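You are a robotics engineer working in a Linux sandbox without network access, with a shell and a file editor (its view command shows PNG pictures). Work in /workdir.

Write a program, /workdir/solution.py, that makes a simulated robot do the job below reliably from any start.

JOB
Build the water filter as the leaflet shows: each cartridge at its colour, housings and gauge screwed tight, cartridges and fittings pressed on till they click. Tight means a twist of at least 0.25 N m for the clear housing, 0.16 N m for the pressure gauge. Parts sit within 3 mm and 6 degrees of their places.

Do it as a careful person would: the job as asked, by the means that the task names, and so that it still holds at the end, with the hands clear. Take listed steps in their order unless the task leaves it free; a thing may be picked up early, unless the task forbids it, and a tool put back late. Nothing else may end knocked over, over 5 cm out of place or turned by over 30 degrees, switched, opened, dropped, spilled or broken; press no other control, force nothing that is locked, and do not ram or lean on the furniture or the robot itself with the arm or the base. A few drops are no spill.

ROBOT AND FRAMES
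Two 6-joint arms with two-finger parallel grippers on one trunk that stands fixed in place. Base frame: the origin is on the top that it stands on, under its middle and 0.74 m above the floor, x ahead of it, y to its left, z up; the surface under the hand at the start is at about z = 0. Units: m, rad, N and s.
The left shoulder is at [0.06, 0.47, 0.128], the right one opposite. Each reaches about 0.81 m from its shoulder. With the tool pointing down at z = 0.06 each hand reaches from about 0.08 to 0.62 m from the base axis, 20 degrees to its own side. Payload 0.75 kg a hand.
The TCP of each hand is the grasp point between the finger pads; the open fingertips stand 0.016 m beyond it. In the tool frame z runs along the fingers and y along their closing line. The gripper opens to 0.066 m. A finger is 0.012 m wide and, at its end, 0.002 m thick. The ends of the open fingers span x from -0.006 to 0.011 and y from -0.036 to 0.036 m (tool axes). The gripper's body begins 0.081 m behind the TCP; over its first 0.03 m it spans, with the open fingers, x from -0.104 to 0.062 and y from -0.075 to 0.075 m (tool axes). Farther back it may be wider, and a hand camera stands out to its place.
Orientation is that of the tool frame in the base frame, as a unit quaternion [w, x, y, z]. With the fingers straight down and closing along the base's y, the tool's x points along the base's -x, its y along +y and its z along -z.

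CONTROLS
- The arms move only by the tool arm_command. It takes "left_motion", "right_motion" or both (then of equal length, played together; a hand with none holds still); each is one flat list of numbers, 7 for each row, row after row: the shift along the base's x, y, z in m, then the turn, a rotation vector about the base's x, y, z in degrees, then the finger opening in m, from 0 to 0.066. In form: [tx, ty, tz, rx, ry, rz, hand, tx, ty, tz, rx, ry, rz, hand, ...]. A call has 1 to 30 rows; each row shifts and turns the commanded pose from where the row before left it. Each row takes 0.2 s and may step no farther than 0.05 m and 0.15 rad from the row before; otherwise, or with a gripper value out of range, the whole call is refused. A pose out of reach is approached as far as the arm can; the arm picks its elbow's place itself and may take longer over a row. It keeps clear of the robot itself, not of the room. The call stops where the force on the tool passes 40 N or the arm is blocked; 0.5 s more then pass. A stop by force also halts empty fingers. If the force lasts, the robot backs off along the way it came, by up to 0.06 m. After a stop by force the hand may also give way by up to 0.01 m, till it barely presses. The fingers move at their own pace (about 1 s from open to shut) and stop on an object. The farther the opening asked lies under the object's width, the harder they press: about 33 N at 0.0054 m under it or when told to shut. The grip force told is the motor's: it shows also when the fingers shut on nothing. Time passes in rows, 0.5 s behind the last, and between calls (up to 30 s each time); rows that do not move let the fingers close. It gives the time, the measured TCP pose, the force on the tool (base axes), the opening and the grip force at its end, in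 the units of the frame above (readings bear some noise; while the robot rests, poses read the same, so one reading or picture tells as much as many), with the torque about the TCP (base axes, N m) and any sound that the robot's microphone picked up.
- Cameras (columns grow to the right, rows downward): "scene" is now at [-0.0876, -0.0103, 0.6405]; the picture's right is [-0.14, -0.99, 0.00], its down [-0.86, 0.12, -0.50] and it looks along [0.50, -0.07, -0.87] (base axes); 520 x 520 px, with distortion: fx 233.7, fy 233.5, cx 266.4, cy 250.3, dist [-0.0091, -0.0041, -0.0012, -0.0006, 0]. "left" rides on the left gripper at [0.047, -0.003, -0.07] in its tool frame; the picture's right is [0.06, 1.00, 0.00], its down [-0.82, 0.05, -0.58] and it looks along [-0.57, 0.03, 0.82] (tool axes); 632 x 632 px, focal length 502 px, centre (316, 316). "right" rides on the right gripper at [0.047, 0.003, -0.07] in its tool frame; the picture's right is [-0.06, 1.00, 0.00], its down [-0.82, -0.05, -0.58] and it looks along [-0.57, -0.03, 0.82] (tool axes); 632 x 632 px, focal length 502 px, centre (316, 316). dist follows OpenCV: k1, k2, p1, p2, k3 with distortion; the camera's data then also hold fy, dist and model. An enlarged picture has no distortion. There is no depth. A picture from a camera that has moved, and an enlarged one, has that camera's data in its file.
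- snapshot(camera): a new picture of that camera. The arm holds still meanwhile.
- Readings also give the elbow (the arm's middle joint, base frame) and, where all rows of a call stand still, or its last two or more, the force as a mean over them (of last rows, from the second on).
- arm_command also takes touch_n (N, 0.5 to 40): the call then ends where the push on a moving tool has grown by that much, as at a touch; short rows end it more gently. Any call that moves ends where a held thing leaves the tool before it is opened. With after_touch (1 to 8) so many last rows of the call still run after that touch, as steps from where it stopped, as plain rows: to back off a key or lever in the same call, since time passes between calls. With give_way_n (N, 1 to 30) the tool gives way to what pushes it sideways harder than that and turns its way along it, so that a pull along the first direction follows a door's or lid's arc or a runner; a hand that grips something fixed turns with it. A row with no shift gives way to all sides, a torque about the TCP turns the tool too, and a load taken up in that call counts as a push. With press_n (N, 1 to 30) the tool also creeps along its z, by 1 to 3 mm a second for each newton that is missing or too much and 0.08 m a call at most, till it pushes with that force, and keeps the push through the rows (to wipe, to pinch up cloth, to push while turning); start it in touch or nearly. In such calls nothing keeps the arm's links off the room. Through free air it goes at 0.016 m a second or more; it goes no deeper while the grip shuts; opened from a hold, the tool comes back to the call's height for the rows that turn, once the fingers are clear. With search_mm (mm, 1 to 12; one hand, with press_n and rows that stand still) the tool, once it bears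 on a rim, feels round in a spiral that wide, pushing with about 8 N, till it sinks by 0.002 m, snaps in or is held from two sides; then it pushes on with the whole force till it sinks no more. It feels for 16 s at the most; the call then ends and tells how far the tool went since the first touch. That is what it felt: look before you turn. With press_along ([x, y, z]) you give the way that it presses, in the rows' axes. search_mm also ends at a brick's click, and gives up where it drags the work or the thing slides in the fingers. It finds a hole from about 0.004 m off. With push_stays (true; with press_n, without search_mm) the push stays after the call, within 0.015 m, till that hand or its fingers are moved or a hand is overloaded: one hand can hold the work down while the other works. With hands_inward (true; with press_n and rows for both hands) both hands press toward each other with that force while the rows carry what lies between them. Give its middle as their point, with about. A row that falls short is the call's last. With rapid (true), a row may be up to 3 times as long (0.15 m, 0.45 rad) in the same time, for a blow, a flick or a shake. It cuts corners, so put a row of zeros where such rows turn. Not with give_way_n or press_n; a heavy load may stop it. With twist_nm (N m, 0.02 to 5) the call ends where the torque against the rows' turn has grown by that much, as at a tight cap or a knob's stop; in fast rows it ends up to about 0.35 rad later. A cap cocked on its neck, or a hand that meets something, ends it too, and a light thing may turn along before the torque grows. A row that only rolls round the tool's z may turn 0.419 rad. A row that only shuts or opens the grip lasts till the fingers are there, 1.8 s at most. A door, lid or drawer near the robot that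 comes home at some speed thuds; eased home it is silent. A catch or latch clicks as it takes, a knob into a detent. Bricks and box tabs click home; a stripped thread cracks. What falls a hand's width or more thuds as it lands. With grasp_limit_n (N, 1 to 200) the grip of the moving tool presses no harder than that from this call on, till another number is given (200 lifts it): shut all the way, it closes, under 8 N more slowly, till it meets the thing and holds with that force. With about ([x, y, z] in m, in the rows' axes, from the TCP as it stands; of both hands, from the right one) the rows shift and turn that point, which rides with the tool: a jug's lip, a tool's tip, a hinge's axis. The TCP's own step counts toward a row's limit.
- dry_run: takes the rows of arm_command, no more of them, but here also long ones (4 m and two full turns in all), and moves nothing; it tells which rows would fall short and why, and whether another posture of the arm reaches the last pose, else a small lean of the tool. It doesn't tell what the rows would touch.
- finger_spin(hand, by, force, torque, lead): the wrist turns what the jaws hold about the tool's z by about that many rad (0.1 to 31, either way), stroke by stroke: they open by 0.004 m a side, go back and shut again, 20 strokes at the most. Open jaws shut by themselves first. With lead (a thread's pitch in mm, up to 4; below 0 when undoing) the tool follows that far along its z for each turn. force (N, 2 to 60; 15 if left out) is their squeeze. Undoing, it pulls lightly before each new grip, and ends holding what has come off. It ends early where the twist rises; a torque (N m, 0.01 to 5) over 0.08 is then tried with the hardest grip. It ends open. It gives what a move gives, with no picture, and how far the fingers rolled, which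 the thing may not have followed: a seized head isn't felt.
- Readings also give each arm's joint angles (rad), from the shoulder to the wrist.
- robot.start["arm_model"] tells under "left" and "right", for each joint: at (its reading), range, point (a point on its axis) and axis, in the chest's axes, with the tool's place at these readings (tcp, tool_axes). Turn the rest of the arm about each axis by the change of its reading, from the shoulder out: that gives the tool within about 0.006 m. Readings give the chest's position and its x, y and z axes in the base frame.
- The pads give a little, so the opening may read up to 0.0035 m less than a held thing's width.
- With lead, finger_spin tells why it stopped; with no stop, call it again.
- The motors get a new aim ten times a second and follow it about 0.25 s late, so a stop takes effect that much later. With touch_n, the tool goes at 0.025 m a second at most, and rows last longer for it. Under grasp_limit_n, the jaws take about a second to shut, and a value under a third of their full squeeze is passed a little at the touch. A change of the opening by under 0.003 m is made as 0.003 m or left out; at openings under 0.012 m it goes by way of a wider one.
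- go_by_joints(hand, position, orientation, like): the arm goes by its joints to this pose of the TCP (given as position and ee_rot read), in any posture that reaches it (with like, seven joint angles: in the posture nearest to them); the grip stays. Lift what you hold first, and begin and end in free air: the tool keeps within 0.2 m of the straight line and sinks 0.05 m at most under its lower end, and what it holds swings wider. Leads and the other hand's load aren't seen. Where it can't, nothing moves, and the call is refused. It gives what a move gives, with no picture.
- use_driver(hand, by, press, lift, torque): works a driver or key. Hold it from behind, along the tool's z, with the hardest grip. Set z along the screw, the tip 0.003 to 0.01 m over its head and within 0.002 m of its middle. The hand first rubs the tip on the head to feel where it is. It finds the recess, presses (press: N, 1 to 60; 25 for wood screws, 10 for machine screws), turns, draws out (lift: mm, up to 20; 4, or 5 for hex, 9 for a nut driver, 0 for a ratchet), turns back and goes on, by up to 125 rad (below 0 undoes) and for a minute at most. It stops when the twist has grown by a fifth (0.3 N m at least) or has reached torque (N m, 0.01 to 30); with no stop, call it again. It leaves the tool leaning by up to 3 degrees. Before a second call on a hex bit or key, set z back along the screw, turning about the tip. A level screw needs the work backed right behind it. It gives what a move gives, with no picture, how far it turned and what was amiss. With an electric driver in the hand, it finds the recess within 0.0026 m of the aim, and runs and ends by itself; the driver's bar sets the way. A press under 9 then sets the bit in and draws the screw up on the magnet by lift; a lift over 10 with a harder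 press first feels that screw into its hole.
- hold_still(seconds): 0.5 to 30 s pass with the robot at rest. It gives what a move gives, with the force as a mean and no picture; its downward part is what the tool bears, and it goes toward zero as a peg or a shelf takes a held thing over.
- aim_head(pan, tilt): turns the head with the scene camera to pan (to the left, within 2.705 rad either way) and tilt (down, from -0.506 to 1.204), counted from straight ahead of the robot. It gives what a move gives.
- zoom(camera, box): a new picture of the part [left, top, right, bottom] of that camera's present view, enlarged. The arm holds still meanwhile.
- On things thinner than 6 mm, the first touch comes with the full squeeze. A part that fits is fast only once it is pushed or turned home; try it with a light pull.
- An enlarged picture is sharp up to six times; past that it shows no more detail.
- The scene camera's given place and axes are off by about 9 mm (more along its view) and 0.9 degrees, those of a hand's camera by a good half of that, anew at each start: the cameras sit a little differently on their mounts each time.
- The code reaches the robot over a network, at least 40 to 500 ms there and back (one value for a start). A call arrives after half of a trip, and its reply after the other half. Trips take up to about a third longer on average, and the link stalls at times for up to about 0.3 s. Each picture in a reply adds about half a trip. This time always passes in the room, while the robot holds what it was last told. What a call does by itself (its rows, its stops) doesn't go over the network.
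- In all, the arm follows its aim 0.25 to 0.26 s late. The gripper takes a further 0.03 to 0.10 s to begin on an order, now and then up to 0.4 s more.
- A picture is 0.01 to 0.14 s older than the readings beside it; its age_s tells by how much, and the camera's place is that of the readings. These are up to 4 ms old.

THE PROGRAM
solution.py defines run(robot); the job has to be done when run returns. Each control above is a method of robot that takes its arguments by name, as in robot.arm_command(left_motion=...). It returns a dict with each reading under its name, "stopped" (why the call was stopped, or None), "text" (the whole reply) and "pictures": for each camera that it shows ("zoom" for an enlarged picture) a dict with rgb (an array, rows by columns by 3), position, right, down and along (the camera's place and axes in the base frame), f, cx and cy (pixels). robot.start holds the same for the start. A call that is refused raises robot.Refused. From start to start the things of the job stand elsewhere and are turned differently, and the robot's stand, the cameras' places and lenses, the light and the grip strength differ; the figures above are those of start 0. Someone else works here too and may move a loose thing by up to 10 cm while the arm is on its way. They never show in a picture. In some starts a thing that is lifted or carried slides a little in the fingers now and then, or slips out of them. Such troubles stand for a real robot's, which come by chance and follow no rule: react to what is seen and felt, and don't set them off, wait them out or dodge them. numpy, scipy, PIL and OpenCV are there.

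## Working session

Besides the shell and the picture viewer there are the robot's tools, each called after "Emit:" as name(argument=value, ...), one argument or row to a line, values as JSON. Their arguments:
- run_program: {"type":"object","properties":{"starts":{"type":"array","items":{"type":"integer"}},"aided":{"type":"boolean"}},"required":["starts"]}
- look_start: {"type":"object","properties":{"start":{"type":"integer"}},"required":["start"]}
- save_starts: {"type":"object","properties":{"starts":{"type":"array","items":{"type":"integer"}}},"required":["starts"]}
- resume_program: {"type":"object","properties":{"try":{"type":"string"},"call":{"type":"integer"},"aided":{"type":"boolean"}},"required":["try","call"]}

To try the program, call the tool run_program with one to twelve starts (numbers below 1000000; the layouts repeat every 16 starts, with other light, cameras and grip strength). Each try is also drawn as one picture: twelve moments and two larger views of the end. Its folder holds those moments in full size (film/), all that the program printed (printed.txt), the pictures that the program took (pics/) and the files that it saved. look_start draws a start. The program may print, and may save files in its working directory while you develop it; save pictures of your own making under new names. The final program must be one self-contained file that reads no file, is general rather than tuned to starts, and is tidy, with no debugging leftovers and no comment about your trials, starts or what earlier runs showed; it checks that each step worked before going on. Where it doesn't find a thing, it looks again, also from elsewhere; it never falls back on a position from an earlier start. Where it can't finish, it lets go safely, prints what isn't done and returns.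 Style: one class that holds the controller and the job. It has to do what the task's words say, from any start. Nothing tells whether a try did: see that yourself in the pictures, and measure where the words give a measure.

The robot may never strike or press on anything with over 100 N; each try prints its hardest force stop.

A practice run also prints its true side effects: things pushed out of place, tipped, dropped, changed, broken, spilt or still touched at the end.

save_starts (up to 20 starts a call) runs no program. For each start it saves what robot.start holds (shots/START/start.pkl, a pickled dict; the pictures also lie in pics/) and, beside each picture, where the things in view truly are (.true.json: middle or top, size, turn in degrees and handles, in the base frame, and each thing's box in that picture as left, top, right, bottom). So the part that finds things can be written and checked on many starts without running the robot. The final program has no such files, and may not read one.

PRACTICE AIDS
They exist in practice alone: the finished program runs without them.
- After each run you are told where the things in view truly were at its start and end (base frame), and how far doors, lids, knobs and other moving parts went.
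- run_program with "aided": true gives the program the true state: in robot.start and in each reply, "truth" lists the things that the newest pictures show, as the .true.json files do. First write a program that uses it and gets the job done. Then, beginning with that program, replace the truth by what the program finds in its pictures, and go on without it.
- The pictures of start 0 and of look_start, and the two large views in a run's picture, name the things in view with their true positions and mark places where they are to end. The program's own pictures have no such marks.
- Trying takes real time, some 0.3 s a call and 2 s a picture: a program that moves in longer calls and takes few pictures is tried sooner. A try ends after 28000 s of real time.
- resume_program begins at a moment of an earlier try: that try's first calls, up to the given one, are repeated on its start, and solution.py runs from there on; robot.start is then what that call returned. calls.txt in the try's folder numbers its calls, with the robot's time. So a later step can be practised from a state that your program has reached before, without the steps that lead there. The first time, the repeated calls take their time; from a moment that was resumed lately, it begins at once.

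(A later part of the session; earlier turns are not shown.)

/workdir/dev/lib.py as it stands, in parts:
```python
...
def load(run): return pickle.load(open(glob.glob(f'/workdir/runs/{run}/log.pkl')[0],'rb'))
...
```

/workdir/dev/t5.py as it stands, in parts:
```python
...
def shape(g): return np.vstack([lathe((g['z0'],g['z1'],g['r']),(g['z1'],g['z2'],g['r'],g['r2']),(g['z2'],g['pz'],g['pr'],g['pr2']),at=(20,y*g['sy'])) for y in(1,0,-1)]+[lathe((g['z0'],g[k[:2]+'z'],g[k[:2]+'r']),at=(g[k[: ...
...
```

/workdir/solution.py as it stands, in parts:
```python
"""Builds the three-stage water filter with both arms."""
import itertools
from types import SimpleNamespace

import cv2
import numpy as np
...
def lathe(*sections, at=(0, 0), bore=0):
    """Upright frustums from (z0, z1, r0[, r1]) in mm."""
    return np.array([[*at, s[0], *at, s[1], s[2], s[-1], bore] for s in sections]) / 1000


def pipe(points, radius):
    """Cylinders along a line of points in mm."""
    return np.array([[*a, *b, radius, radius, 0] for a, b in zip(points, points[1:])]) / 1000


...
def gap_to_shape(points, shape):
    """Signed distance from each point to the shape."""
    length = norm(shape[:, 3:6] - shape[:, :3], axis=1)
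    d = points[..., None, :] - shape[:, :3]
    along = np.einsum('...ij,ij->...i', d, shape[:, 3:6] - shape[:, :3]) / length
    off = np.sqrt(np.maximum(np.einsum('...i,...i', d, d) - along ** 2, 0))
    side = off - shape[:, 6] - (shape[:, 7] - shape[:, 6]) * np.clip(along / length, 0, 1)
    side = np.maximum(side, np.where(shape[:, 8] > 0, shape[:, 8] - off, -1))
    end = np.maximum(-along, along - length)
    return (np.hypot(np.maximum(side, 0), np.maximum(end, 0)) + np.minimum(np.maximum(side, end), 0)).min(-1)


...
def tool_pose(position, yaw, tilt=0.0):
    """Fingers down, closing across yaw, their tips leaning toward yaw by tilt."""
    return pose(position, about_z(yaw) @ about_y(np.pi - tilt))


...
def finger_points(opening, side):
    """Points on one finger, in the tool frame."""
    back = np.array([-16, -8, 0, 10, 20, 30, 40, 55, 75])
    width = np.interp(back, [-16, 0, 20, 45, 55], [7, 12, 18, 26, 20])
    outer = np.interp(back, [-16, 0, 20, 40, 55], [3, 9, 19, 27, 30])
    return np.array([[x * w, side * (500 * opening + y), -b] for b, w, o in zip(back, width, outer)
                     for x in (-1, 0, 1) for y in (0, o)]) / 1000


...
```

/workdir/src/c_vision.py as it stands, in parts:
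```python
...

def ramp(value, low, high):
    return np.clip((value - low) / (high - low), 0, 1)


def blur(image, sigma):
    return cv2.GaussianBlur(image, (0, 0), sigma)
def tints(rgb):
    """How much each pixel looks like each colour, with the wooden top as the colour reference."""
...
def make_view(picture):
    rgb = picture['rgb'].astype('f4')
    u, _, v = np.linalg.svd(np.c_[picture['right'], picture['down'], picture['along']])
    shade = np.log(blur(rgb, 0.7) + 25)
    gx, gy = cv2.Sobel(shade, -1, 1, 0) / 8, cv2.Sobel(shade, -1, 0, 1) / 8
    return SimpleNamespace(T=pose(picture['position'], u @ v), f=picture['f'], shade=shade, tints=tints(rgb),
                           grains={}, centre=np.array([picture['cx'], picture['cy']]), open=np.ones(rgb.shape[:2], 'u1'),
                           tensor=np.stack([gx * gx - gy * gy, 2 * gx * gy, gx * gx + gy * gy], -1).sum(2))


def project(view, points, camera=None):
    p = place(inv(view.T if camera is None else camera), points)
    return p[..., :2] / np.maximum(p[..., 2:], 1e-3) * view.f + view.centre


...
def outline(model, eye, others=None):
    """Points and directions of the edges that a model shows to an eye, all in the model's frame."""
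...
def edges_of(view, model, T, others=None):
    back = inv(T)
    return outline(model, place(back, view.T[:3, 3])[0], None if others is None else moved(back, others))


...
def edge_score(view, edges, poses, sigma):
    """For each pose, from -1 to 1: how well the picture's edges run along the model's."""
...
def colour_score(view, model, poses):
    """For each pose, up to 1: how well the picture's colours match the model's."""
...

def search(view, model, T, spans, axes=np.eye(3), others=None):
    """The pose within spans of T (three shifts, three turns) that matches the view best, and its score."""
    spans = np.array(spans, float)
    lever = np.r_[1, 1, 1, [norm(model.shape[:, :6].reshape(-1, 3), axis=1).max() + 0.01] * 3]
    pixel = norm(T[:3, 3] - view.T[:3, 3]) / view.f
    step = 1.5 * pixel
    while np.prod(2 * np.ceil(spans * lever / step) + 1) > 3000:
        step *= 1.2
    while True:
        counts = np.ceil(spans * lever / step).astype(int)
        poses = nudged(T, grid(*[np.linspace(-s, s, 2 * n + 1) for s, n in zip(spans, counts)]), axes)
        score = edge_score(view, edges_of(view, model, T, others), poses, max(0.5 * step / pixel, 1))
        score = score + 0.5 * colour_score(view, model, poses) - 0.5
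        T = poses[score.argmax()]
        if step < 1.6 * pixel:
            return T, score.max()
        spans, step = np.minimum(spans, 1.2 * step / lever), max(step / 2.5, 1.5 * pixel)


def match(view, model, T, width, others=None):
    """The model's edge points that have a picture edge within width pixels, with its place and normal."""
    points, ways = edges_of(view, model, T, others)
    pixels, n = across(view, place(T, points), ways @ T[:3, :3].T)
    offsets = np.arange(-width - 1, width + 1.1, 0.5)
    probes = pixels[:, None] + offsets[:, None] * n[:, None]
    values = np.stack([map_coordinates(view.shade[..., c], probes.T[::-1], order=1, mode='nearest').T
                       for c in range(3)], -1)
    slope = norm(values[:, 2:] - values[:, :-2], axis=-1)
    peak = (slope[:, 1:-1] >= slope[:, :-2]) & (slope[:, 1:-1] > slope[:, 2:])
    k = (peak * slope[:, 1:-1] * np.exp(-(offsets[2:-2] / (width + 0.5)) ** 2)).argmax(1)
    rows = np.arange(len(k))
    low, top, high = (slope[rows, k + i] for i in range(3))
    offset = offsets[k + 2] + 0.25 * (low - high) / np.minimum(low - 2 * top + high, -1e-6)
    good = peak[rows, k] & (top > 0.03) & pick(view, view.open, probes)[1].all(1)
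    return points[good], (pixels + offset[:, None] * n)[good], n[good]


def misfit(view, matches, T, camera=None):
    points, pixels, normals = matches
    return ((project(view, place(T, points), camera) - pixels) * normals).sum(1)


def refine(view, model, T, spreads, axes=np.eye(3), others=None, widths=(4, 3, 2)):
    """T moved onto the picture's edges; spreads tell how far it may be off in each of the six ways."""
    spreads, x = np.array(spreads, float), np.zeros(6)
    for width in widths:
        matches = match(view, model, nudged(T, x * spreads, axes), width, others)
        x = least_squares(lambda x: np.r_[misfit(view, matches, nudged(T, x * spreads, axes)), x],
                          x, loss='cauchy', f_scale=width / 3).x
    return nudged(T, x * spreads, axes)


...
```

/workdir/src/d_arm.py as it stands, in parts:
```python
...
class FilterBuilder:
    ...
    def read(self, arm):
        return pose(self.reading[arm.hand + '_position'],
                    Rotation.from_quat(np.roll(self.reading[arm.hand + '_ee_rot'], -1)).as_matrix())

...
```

```bash
cd /workdir
cat > src/a_geometry.py <<'E'
"""Builds the three-stage water filter with both arms.

The head camera finds the base and the parts, and each arm calibrates itself against the base with its hand
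camera. Every part is then looked at closely, gripped, looked at again in the fingers, mounted and checked.
"""
import itertools
from types import SimpleNamespace

import cv2
import numpy as np
from scipy.ndimage import map_coordinates, maximum_filter
from scipy.optimize import least_squares
from scipy.spatial.transform import Rotation

rad, norm = np.radians, np.linalg.norm
X, Y, Z = np.eye(3)


# ---------------------------------------------------------------- geometry (poses are 4 x 4, or stacks of them)

def turn(vector):
    return Rotation.from_rotvec(np.reshape(vector, (-1, 3))).as_matrix().reshape(np.shape(vector) + (3,))


def about(axis, angle):
    return turn(np.multiply.outer(angle, axis))


def pose(position=(0, 0, 0), axes=np.eye(3)):
    T = np.zeros(np.broadcast_shapes(np.shape(position)[:-1], axes.shape[:-2]) + (4, 4))
    T[..., :3, :3], T[..., :3, 3], T[..., 3, 3] = axes, position, 1
    return T


def origin(T):
    return T[..., :3, 3]


def inv(T):
    return np.linalg.inv(T)


def place(T, points):
    """Points of a frame in the frame's parent."""
    return points @ np.swapaxes(T[..., :3, :3], -1, -2) + T[..., None, :3, 3]


def shifted(T, shift):
    return pose(origin(T) + shift, T[..., :3, :3])


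def spun(T, angle):
    return T @ pose(axes=about(Z, angle))


def nudged(T, steps, frame=None):
    """T shifted and turned by each row of steps, in this frame or else in the parent's axes at T's origin."""
    frame, steps = pose(origin(T)) if frame is None else frame, np.asarray(steps, float)
    return frame @ pose(steps[..., :3], turn(steps[..., 3:])) @ (inv(frame) @ T)


def heading(vector):
    return np.arctan2(vector[..., 1], vector[..., 0])


def lean(T):
    return np.arccos(np.clip(T[..., 2, 2], -1, 1))


def ramp(value, low, high):
    return np.clip((value - low) / (high - low), 0, 1)


def circle(radius, z=0.0, count=8):
    a = np.arange(count) * 2 * np.pi / count
    return np.c_[radius * np.cos(a), radius * np.sin(a), np.full(count, z)]


def grid(*axes):
    return np.stack(np.meshgrid(*axes, indexing='ij'), -1).reshape(-1, len(axes)).astype(float)


# A shape is an array of cone frustums, one a row: end a, end b, radius at a, radius at b, bore.

def lathe(*sections, at=(0, 0), bore=0):
    """Upright frustums from (z0, z1, r0[, r1]) in mm."""
    return np.array([[*at, s[0], *at, s[1], s[2], s[-1], bore] for s in sections]) / 1000


def pipe(points, radius):
    """Cylinders along a line of points in mm."""
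    return np.array([[*a, *b, radius, radius, 0] for a, b in zip(points, points[1:])]) / 1000


def moved(T, shape):
    return np.c_[place(T, shape[:, :3]), place(T, shape[:, 3:6]), shape[:, 6:]]


def skin(frustum, count=10):
    """Points on the side of a frustum."""
    a, b, (ra, rb, _) = frustum.reshape(3, 3)
    out = circle(1, count=count) @ np.linalg.svd([b - a])[2][[1, 2, 0]]
    return np.linspace(a + ra * out, b + rb * out, 2 + int(norm(b - a) / 0.025)).reshape(-1, 3)


def gap_to_shape(points, shape):
    """Signed distance from each point to the shape."""
    length = norm(shape[:, 3:6] - shape[:, :3], axis=1)
    d = points[..., None, :] - shape[:, :3]
    along = np.einsum('...ij,ij->...i', d, shape[:, 3:6] - shape[:, :3]) / length
    off = np.sqrt(np.maximum(np.einsum('...i,...i', d, d) - along ** 2, 0))
    side = off - shape[:, 6] - (shape[:, 7] - shape[:, 6]) * np.clip(along / length, 0, 1)
    side = np.maximum(side, np.where(shape[:, 8] > 0, shape[:, 8] - off, -1))
    end = np.maximum(-along, along - length)
    return (np.hypot(np.maximum(side, 0), np.maximum(end, 0)) + np.minimum(np.maximum(side, end), 0)).min(-1)


def gap_to_box(points, T, half):
    """Signed distance from each point to a box that stands on the frame T."""
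    d = abs(place(inv(T), points) - half * Z) - half
    return norm(np.maximum(d, 0), axis=-1) + np.minimum(d.max(-1), 0)


# ---------------------------------------------------------------- the arms

UPPER_ARM, CRANK, FOREARM, WRIST = np.hypot(0.06, 0.3), np.arctan2(0.06, 0.3), 0.3, 0.1997
REACH = 0.599
LIMITS = rad([[-150, -95, 5, -110, 12, -166], [150, 66, 165, 110, 121, 166]])
PLAY = rad([0.12, 0.68, 0.38, 0.2, 0.27, 0.08])
WIDEST, TIP = 0.066, 0.016


def elbow_of(arm, q):
    R = arm.stand[:3, :3] @ about(Z, arm.side * q[..., 0]) @ about(Y, q[..., 1] + CRANK)
    return origin(arm.stand) + UPPER_ARM * R[..., 2]


def forward(arm, q):
    forearm = arm.stand[:3, :3] @ about(Z, arm.side * q[..., 0]) @ about(Y, q[..., 1] + q[..., 2])
    R = forearm @ about(Z, arm.side * q[..., 3]) @ about(Y, q[..., 4]) @ about(Z, arm.side * q[..., 5])
    return pose(elbow_of(arm, q) + FOREARM * forearm[..., 2] + WRIST * R[..., 2], R)


def wrist_of(T):
    return origin(T) - WRIST * T[..., :3, 2]


def inverse(arm, T):
    T = inv(arm.stand) @ T
    w = wrist_of(T)
    bend = np.arccos(np.clip(((w * w).sum(-1) - UPPER_ARM ** 2 - FOREARM ** 2) / (2 * UPPER_ARM * FOREARM), -1, 0.9995))
    rise = (np.arctan2(norm(w[..., :2], axis=-1), w[..., 2])
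            - np.arctan2(FOREARM * np.sin(bend), UPPER_ARM + FOREARM * np.cos(bend)))
    M = np.swapaxes(about(Z, heading(w)) @ about(Y, rise + bend), -1, -2) @ T[..., :3, :3]
    return np.stack([arm.side * heading(w), rise - CRANK, bend + CRANK, arm.side * heading(M[..., 2]),
                     lean(M), arm.side * np.arctan2(M[..., 2, 1], -M[..., 2, 0])], -1)


def stretch(arm, T):
    return norm(wrist_of(T) - origin(arm.stand), axis=-1)


def reaches(arm, T):
    q = inverse(arm, T)
    return (stretch(arm, T) <= REACH) & ((q >= LIMITS[0]) & (q <= LIMITS[1])).all(-1)


def drawn_in(arm, T):
    """The tool pose moved level toward the shoulder as far as the reach demands."""
    w = wrist_of(T) - origin(arm.stand)
    room = np.sqrt(max((REACH - 0.001) ** 2 - w[2] ** 2, 0.01))
    return shifted(T, w * [1, 1, 0] * min(room / norm(w[:2]) - 1, 0))


def joint_path(arm, q, goals, step):
    """Joint angles from q on, along straight lines of the TCP through the goals."""
    path = np.array([q])
    for goal in goals:
        q, end = path[-1], inverse(arm, goal)
        start = origin(forward(arm, q))
        count = int(np.ceil(max(norm(origin(goal) - start) / step, abs(end - q).max() / min(6 * step, 0.13), 1e-3)))
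        axes = forward(arm, np.linspace(q, end, count + 1))[:, :3, :3]
        path = np.vstack([path, inverse(arm, pose(np.linspace(start, origin(goal), count + 1), axes))[1:]])
    return path


def tool_pose(position, yaw, tilt=0.0):
    """Fingers down, closing across yaw, their tips leaning toward yaw by tilt."""
    return pose(position, about(Z, yaw) @ about(Y, np.pi - tilt))


def backed(T, distance):
    return shifted(T, -np.asarray(distance)[..., None] * T[..., :3, 2])


def bearing(arm, position):
    return heading(position - origin(arm.stand))


def finger_points(opening, side, spacing=15):
    """Points on one finger, in the tool frame."""
    back = np.linspace(-16, 75, 1 + int(91 / spacing))
    width = np.interp(back, [-16, 0, 20, 45, 55], [7, 12, 18, 26, 20])
    faces = zip(np.interp(back, [0, 55], [0, 6]), np.interp(back, [-16, 0, 20, 40, 55], [3, 9, 19, 27, 30]))
    return np.array([[x * w, side * (500 * opening + y), -b] for b, w, face in zip(back, width, faces)
                     for x in np.linspace(-1, 1, int(45 / spacing)) for y in face]) / 1000


PALM = np.vstack([grid([-22, 0, 22], np.linspace(-76, 76, 9), [-75]), grid([-22, 22], [-76, -38, 38, 76], [-100]),
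                  grid([-35, 35], [-20, 0, 20], [-75]), grid([40, 62], [-12, 12], [-70, -95]),
                  grid([-110, -85, -60], [-30, 0, 30], [-95, -140]),
                  circle(35, -130), circle(35, -170), circle(35, -210)]) / 1000


def hand_points(opening, spacing=15):
    return np.vstack([finger_points(opening, 1, spacing), finger_points(opening, -1, spacing), PALM])
E
cat > src/b_models.py <<'E'


# ---------------------------------------------------------------- the parts (mm; z up from each one's foot)

YAWS = rad(np.arange(0, 360, 15))
TILTS = rad([0, 8, -8, 16, -16, 24, -24, 32, -32, 45, -45])


def model(shape, marks, rims=None, lines=np.zeros((0, 6))):
    """Marks are (colour, weight, points); rims tell which ends of each frustum show as an edge."""
    return SimpleNamespace(shape=shape, lines=lines, rims=rims or [(1, 1)] * len(shape),
                           marks=[(tint, weight, np.array(points) / 1000) for tint, weight, points in marks],
                           skin=np.vstack([np.zeros((0, 3)), *map(skin, shape)]))


def part_model(shape, marks, rims, width, grips, steepest, wall=0):
    """A part and its grasps, by grip and yaw. A grip is (height of the pads, height of the fingertips' lowest corner);
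    width is what the fingers close on, at the wall's radius if they pinch one; steepest is their tilt in mounting."""
    part = model(shape, marks, rims)
    part.round = not shape[:, [0, 1, 3, 4]].any()
    part.width, part.opening, part.steepest = width / 1000, min((width + (14 if wall else 24)) / 1000, WIDEST), rad(steepest)
    part.ranks, pads, tips, walls, part.tilts = np.array(
        [(rank, *grip, side, tilt) for rank, grip in enumerate(np.array(grips) / 1000)
         for side in sorted({wall / 1000, -wall / 1000}) for tilt in TILTS]).T
    depth = (pads - tips - 0.007 * abs(np.sin(part.tilts))) / np.cos(part.tilts)
    held = backed(tool_pose(np.c_[0 * pads, walls, pads], 0, part.tilts), TIP - np.clip(depth, 0.002, 0.02))
    part.grasps = spun(np.eye(4), YAWS) @ held[:, None]
    top = -(place(inv(held), part.skin)[..., 2]).min(1)
    part.standoffs = np.maximum(top + TIP + 0.022, 0.05)
    shut, wide = hand_points(part.width, 9), hand_points(part.opening, 9)
    probes = np.vstack([shut[shut[:, 2] < -0.004], *[wide - back * Z for back in (0.0, 0.015, 0.03, 0.045)]])
    part.fits = np.array([gap_to_shape(place(grasps[:1] if part.round else grasps, probes), shape).min(1) > 0.0005
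                          for grasps in part.grasps])
    return part


def axis_points(*heights):
    return [(0, 0, z) for z in heights]


def border(x, y, z, way):
    """Points and directions round a rectangle; an edge shows to an eye on the left of its direction."""
    corners = np.array([[x, y, z], [-x, y, z], [-x, -y, z], [x, -y, z]])[::way] / 1000
    return np.array([[*a + (b - a) * t, *(b - a) / norm(b - a)] for a, b in zip(corners, np.roll(corners, -1, 0))
                     for t in np.linspace(0, 1, int(norm(b - a) / 0.008))[1:-1]])


def cartridge(tint):
    return part_model(lathe((0, 86.2, 18), (86.2, 88, 18, 16.4)),
                      [(tint, 1, axis_points(10, 25, 40, 55)), (tint, 1, circle(11, 88)), (tint, -1, circle(25, 88))],
                      [(1, 0), (1, 1)], width=36, grips=[(52, 40), (72, 60)], steepest=17)


NECK = [(x, 0, z) for x, z in [(0, 34.4), (0, 110), (2.5, 120), (7.5, 127.5), (15.5, 133), (25, 136), (36, 136.8),
                               (47, 135), (56.5, 128.5), (62, 118.5), (63, 108), (63, 98)]]
PARTS = {
    'housing': part_model(
        lathe((0, 18.5, 27.5), (18.5, 110, 26.4), (110, 124.5, 27.5), (124.5, 128, 27.5, 24)),
        [('white', 1, circle(20, 128)), ('white', -1, circle(45, 128))],
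        [(1, 1), (0, 0), (1, 0), (1, 0)], width=54, grips=[(116, 104), (92, 80)], steepest=25),
    'green cartridge': cartridge('green'),
    'ring': part_model(
        lathe((0.7, 5.3, 28.4), bore=22.2), [('red', 1, circle(25.5, 4, 16)), ('red', -1, circle(10, 4))],
        [(1, 1)], width=6.2, grips=[(3, -1.5)], steepest=33, wall=25.3),
    'knob': part_model(
        lathe((0, 13, 11.5), (13, 24.5, 16.5), (24.5, 27, 16.5, 14.5)),
        [('blue', 1, circle(11, 27)), ('blue', -1, circle(26, 22))],
        [(1, 0), (1, 0), (1, 1)], width=33, grips=[(19, 10)], steepest=25),
    'wheel': part_model(
        lathe((0, 11.7, 15), (11.7, 13, 15, 13.9)), [('yellow', 1, circle(7, 13)), ('yellow', -1, circle(23, 10))],
        [(1, 0), (1, 1)], width=30, grips=[(8, 3)], steepest=17),
    'white cartridge': cartridge('white'),
    'black cartridge': cartridge('black'),
    'gauge': part_model(
        lathe((0, 14, 10.5), (14, 32, 20), (32, 34, 20, 17.3)), [('white', 1, circle(10, 34)), ('white', -1, circle(23, 34))],
        [(1, 0), (1, 0), (1, 1)], width=40, grips=[(24, 14)], steepest=1),
    'elbow': part_model(
        np.vstack([lathe((0, 15, 12.5), (15, 31.7, 10.6), (31.7, 35.8, 10.6, 6.5)),
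                   pipe([(5, 0, 25), (23.8, 0, 25)], 8.6), pipe([(23.8, 0, 25), (27.8, 0, 25)], 6.8)]),
        [('grey', 1, circle(6, 34)), ('grey', 0.5, axis_points(8, 20)), ('grey', -1, circle(38, 20))],
        [(1, 1), (0, 0), (1, 1), (0, 1), (0, 1)], width=25, grips=[(11, 4)], steepest=17),
    'spout': part_model(
        np.vstack([lathe((0, 28.7, 16), (28.7, 34.4, 16, 11)), pipe(NECK, 4)]),
        [('grey', 1, circle(9, 34)), ('grey', -1, circle(26, 30))],
        [(1, 0), (1, 1)] + [(0, 0)] * 10 + [(0, 1)], width=8, grips=[(88, 72), (60, 48)], steepest=9),
}

PLATE = np.array([0.07, 0.19, 0.0165])
SOCKETS = [(20, 82), (20, 0), (20, -82)]
STUDS = {'gauge': (-38, 152, 4.1, 44.8), 'elbow': (35, 158, 4.7, 45.5), 'wheel': (-46, 0, 3, 39.3),
         'knob': (-38, -152, 3.9, 45.5), 'spout': (35, -158, 5.8, 45.7)}
BASE = model(
    np.vstack([lathe((33, 52, 21.7), (52, 53, 21.7, 20.9), (53, 68.2, 5), at=at) for at in SOCKETS]
              + [lathe((33, top, radius), at=(x, y)) for x, y, radius, top in STUDS.values()]),
    [('white', 1, [(x, y + d, 53) for x, y in SOCKETS for d in (-13, 13)]),
     ('grey', 2, grid([-55, 0, 55], [-175, -120, -41, 41, 120, 175], [33])),
     ('grey', -1, [*grid([-100, 110], [-150, -50, 50, 150], [0]), *grid([-30, 30], [-225, 225], [0])])],
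    rims=[(1, 0), (1, 0), (0, 1)] * 3 + [(0, 1)] * 5,
    lines=np.vstack([border(69.1, 189.1, 30.5, 1), border(69.4, 189.5, 1.9, -1)]))

# The leaflet, from the right end of its lower edge, leans back against the window sill.
LEAFLET_WIDTH, LEAFLET_SLOPE, SILL = 0.42, 0.72, 0.17
LEAFLET = model(np.zeros((0, 9)), [('white', 1, grid([8, 40], np.arange(15, 380, 40), [4])),
                                   ('white', 1, grid([10, 25, 40, 55], [20], [10])),
                                   ('white', -1, grid([-8], np.arange(15, 380, 40), [0])),
                                   ('white', -1, grid([10, 25, 40, 55], [-4], [0]))])


def seat(kind, at, home, entry, yaw=0):
    """A place on the base: the height of the part's foot when it is home, and when it first meets its guide."""
    return SimpleNamespace(kind=kind, T=spun(pose(np.array([*at[:2], home]) / 1000), rad(yaw)), entry=(entry - home) / 1000)


STEPS = ([seat(kind, STUDS[kind], 33, STUDS[kind][3]) for kind in ('gauge', 'knob', 'wheel')]
         + [seat('elbow', STUDS['elbow'], 33, STUDS['elbow'][3], yaw=90)]
         + [seat('ring', at, 33, 53) for at in SOCKETS]
         + [seat(colour + ' cartridge', at, 53, 68.2) for colour, at in zip(('white', 'black', 'green'), SOCKETS)]
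         + [seat('housing', SOCKETS[i], 39, 141) for i in (1, 0, 2)]
         + [seat('spout', STUDS['spout'], 33, STUDS['spout'][3], yaw=-90)])
THREADS = {'gauge': SimpleNamespace(lead=1.5, torque=0.2, travel=0.0045),
           'housing': SimpleNamespace(lead=2, torque=0.31, travel=0.008)}
E
python - <<'E'
s=open('/workdir/src/c_vision.py').read()
s=s.replace('''def ramp(value, low, high):
    return np.clip((value - low) / (high - low), 0, 1)


''','')
s=s[:s.index("def search(")]+'''def score(view, model, poses, sigma=1, others=None):
    """For each of several poses that lie close together, up to 1: how well the picture shows the model there."""
    edges = edges_of(view, model, poses[len(poses) // 2], others)
    return edge_score(view, edges, poses, sigma) + 0.5 * colour_score(view, model, poses) - 0.5


def pixel_size(view, T):
    return norm(origin(T) - origin(view.T)) / view.f


def search(view, model, T, spans, frame=None, others=None):
    """The pose within spans of T (three shifts, three turns) that matches the view best, and its score."""
    spans, pixel = np.array(spans, float), pixel_size(view, T)
    pivot = origin(T if frame is None else frame)
    lever = np.r_[1, 1, 1, [norm(place(T, model.skin) - pivot, axis=1).max()] * 3]
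    step = 1.5 * pixel
    while np.prod(2 * np.ceil(spans * lever / step) + 1) > 3000:
        step *= 1.2
    while True:
        counts = np.ceil(spans * lever / step).astype(int)
        poses = nudged(T, grid(*[np.linspace(-s, s, 2 * n + 1) for s, n in zip(spans, counts)]), frame)
        scores = score(view, model, poses, max(0.5 * step / pixel, 1), others)
        T = poses[scores.argmax()]
        if step < 1.6 * pixel:
            return T, scores.max()
        spans, step = np.minimum(spans, 1.2 * step / lever), max(step / 2.5, 1.5 * pixel)


'''+s[s.index("def match("):s.index("def refine(")]+'''def refine(view, model, T, spreads, frame=None, others=None, widths=(4, 3, 2)):
    """T moved onto the picture's edges; spreads tell how far it may be off in each of the six ways."""
    spreads, x = np.array(spreads, float), np.zeros(6)
    for width in widths:
        matches = match(view, model, nudged(T, x * spreads, frame), width, others)
        x = least_squares(lambda x: np.r_[misfit(view, matches, nudged(T, x * spreads, frame)), x],
                          x, loss='cauchy', f_scale=width / 3).x
    return nudged(T, x * spreads, frame)


def cover(mask, pixels):
    cv2.fillConvexPoly(mask, cv2.convexHull(np.rint(pixels).clip(-5000, 5000).astype('i4')), 1)


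def explain(view, bodies, tints=('white', 'grey', 'black')):
    """Takes the plain colours of known convex bodies out of the view, so that they pass for nothing else."""
    mask = np.zeros_like(view.open)
    for points in bodies:
        cover(mask, project(view, points))
    for tint in tints:
        view.tints[tint] = view.tints[tint] * (1 - cv2.dilate(mask, np.ones((5, 5), 'u1')))


def spot(view, part, spots, peaks):
    """Upright poses, with their scores, where the view shows a part; spots is a map of places, NaN where none can be."""
    free = ~np.isnan(spots[..., 0])
    colour = colour_score(view, part, pose(spots[free]))
    free[free] = colour > 0.1
    if not free.any():
        return []
    poses = spun(pose(spots[free]), heading(origin(view.T) - spots[free]))
    core = np.flatnonzero(~part.shape[:, [0, 1, 3, 4]].any(1))
    edges = outline(model(part.shape[core], [], [part.rims[i] for i in core]), np.array([0.4, 0, 0.6]))
    rough = np.full(free.shape, -1.0)
    rough[free] = 0.5 * colour[colour > 0.1] + edge_score(view, edges, poses, 0.002 / pixel_size(view, poses[len(poses) // 2]))
    tops = np.flatnonzero((rough == maximum_filter(rough, 7))[free])
    found = []
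    for T in poses[tops[np.argsort(-rough[free][tops])[:peaks]]]:
        if not part.round:
            tries = nudged(T, grid(*[np.linspace(-0.008, 0.008, 9)] * 2, *[[0]] * 4))
            tries = [spun(tries, yaw) for yaw in np.arange(0, 6.28, 0.21)]
            T = np.concatenate(tries)[np.argmax([score(view, part, t, max(0.0012 / pixel_size(view, T), 1)) for t in tries])]
        found.append(search(view, part, T, [0.006, 0.006, 0, 0, 0, 0] if part.round else [0.003, 0.003, 0, 0, 0, 0.15]))
    return found
'''
s=s.replace("grains={}, centre=np.array([picture['cx'], picture['cy']]), open","grains={}, centre=np.array([picture['cx'], picture['cy']]), open")
open('/workdir/src/c_vision.py','w').write(s)
E
cd dev && time python -c "
from lib import *
for k,m in PARTS.items(): print(k,m.round,m.grasps.shape,m.fits.mean(1).round(1),(m.standoffs*1000).round()[:3], (origin(m.grasps[:3,0])*1000).round(1).tolist())
"
```

```text
housing True (22, 24, 4, 4) [1. 1. 1. 1. 1. 1. 1. 1. 1. 1. 1. 1. 1. 1. 1. 1. 1. 1. 1. 1. 1. 1.] [50. 50. 50.] [[-0.0, 0.0, 120.0], [-0.7, 0.0, 120.8], [0.7, 0.0, 120.8]]
green cartridge True (22, 24, 4, 4) [1. 1. 1. 1. 1. 1. 1. 1. 1. 1. 1. 1. 1. 1. 1. 1. 1. 1. 1. 1. 1. 1.] [70. 71. 71.] [[-0.0, 0.0, 56.0], [-0.7, 0.0, 56.8], [0.7, 0.0, 56.8]]
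ring True (22, 24, 4, 4) [1. 1. 1. 1. 1. 1. 1. 1. 1. 0. 0. 1. 1. 1. 1. 1. 1. 1. 1. 1. 0. 0.] [50. 50. 50.] [[-0.0, -25.3, 14.5], [-1.7, -25.3, 15.3], [1.7, -25.3, 15.3]]
knob True (11, 24, 4, 4) [1. 1. 1. 1. 1. 1. 1. 1. 1. 1. 1.] [50. 50. 50.] [[-0.0, 0.0, 26.0], [-1.1, 0.0, 26.8], [1.1, 0.0, 26.8]]
wheel True (11, 24, 4, 4) [1. 1. 1. 1. 1. 1. 1. 1. 1. 1. 1.] [50. 50. 50.] [[-0.0, 0.0, 19.0], [-1.7, 0.0, 19.8], [1.7, 0.0, 19.8]]
white cartridge True (22, 24, 4, 4) [1. 1. 1. 1. 1. 1. 1. 1. 1. 1. 1. 1. 1. 1. 1. 1. 1. 1. 1. 1. 1. 1.] [70. 71. 71.] [[-0.0, 0.0, 56.0], [-0.7, 0.0, 56.8], [0.7, 0.0, 56.8]]
black cartridge True (22, 24, 4, 4) [1. 1. 1. 1. 1. 1. 1. 1. 1. 1. 1. 1. 1. 1. 1. 1. 1. 1. 1. 1. 1. 1.] [70. 71. 71.] [[-0.0, 0.0, 56.0], [-0.7, 0.0, 56.8], [0.7, 0.0, 56.8]]
gauge True (11, 24, 4, 4) [1. 1. 1. 1. 1. 1. 1. 1. 1. 1. 1.] [50. 50. 50.] [[-0.0, 0.0, 30.0], [-1.0, 0.0, 30.8], [1.0, 0.0, 30.8]]
elbow False (11, 24, 4, 4) [0.2 0.4 0.4 0.3 0.3 0.4 0.4 0.3 0.3 0.5 0.5] [54. 54. 54.] [[-0.0, 0.0, 20.0], [-1.4, 0.0, 20.8], [1.4, 0.0, 20.8]]
spout False (22, 24, 4, 4) [0.1 0.2 0.2 0.2 0.2 0.2 0.2 0.2 0.2 0.6 0.6 0.1 0.1 0.1 0.3 0.3 0.5 0.5 0.6 0.6 0.7 0.7] [91. 85. 94.] [[0.0, 0.0, 88.0], [-0.1, 0.0, 88.8], [0.1, 0.0, 88.8]]
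real	0m1.411s
user	0m1.284s
sys	0m0.235s
```

```bash
cd /workdir && wc -l src/* && grep -n "^def \|^class " src/c_vision.py && grep -h "heard\|stopped" runs/014_start4/printed.txt runs/015_start4/printed.txt | cut -c1-260 | head -12; python - <<'E'
import pickle
L=pickle.load(open('/workdir/runs/017_start24/log.pkl','rb'))
print(L[1][2].keys()); print(L[1][2]['text'][:900])
E
```

```text
  216 src/a_geometry.py
  121 src/b_models.py
  211 src/c_vision.py
  101 src/d_arm.py
   44 src/e_seeing.py
  693 total
5:def blur(image, sigma):
9:def tints(rgb):
24:def make_view(picture):
34:def project(view, points, camera=None):
39:def pick(view, image, pixels):
48:def in_sight(points, eye, shape):
54:def outline(model, eye, others=None):
82:def edges_of(view, model, T, others=None):
87:def across(view, points, ways):
94:def edge_score(view, edges, poses, sigma):
107:def colour_score(view, model, poses):
117:def score(view, model, poses, sigma=1, others=None):
123:def pixel_size(view, T):
127:def search(view, model, T, spans, frame=None, others=None):
145:def match(view, model, T, width, others=None):
163:def misfit(view, matches, T, camera=None):
168:def refine(view, model, T, spreads, frame=None, others=None, widths=(4, 3, 2)):
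178:def cover(mask, pixels):
182:def explain(view, bodies, tints=('white', 'grey', 'black')):
191:def spot(view, part, spots, peaks):
22 search [384.6  31.6 125.4] F [-0.4, -0.3, 0.2] w 0.0345 28.7 TRUE [0.386, 0.032, 0.097] y-165.0 t1 the left tool went since the first touch: [0.0013, -0.0018, -0.016]|heard: snap|stopped in row 5 (left hand): it sank and bears again, or is held from two sid
44 search [ 385.7 -134.8  127.7] F [0.6, -0.7, 2.3] w 0.0345 29.6 TRUE [0.386, -0.134, 0.101] y98.0 t3 the left tool went since the first touch: [0.0013, -0.0023, -0.006]|stopped in row 5 (left hand): it sank and bears again, or is held from two sides; the com
23 end [419.9  24.7 232.5] F [1.7, 4.4, 2.1] w 0.0595 0.1 TRUE [0.486, 0.009, 0.018] y15.0 t90 heard: thud|left hand out of reach, approached as far as the arm can: row 1 (row 1: the arm would meet the other arm; short by 0.027 m and 0.035 rad)
63 spin [ 383.9 -133.5  145.6] F [-1.1, -1.1, -1.3] w 0.0655 0.0 TRUE [0.384, -0.133, 0.103] y101.0 t0 fingers rolled: 3.595|strokes: 3|stopped: the twist at the wrist rose to the torque asked for
65 spin [ 381.2 -132.6  145.9] F [1.2, 0.4, 0.3] w 0.0658 0.0 TRUE [0.383, -0.133, 0.103] y101.0 t0 fingers rolled: 0.0|strokes: 2|stopped: the twist at the wrist rose to the torque asked for
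dict_keys(['stopped', 'text', 't', 'left_position', 'left_ee_rot', 'left_ft_force', 'left_wrist_torque', 'left_grip_width', 'left_grip_force', 'left_joint angles', 'left_elbow', 'right_position', 'right_ee_rot', 'right_ft_force', 'right_wrist_torque', 'right_grip_width', 'right_grip_force', 'right_joint angles', 'right_elbow', "left joints allow a turn about the tool's z of", 'chest position', 'chest axes', 'head pan, tilt', 'truth', 'pictures'])
t: 2.9
left_position: [0.2378, 0.5001, 0.2727]
left_ee_rot: [0.004, -0.002, 1.0, -0.006]
left_ft_force: [2.1, 0.2, 1.8]
left_wrist_torque: [0.02, 0.14, 0.01]
left_grip_width: 0.0659
left_grip_force: 0.1
left_joint angles: [-0.183, -0.581, 0.0, 1.948, 0.014, 1.77, -0.178]
left_elbow: [-0.0529, 0.4491, 0.4121]
right_position: [0.3488, -0.0548, 0.223]
right_ee_rot: [-0.005, -0.002, 1.0, -0.008]
right_ft_force: [-0.7, -0.9, -1.2]
right_wrist_torque: [-0.01, -0.02, -0.01]
right_grip_width: 0.0659
right_grip_force: 0.1
right_joint angles: [0.963, 0.613, 0.0, 0.677, 0.0, 1.871, 0.96]
right_elbow: [0.186, -0.288, 0.339]
left joints allow a turn about the tool's z of: [2.793, -3.142]
chest position: [0.0001, 0.0001, 0.1279]
chest axes: [[1.0, 0.0, 0.0], [0.0, 1.0, 0.0], [0.0, 0.0, 1.0]]
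head pan, tilt: [-0.082, 0.984]
```

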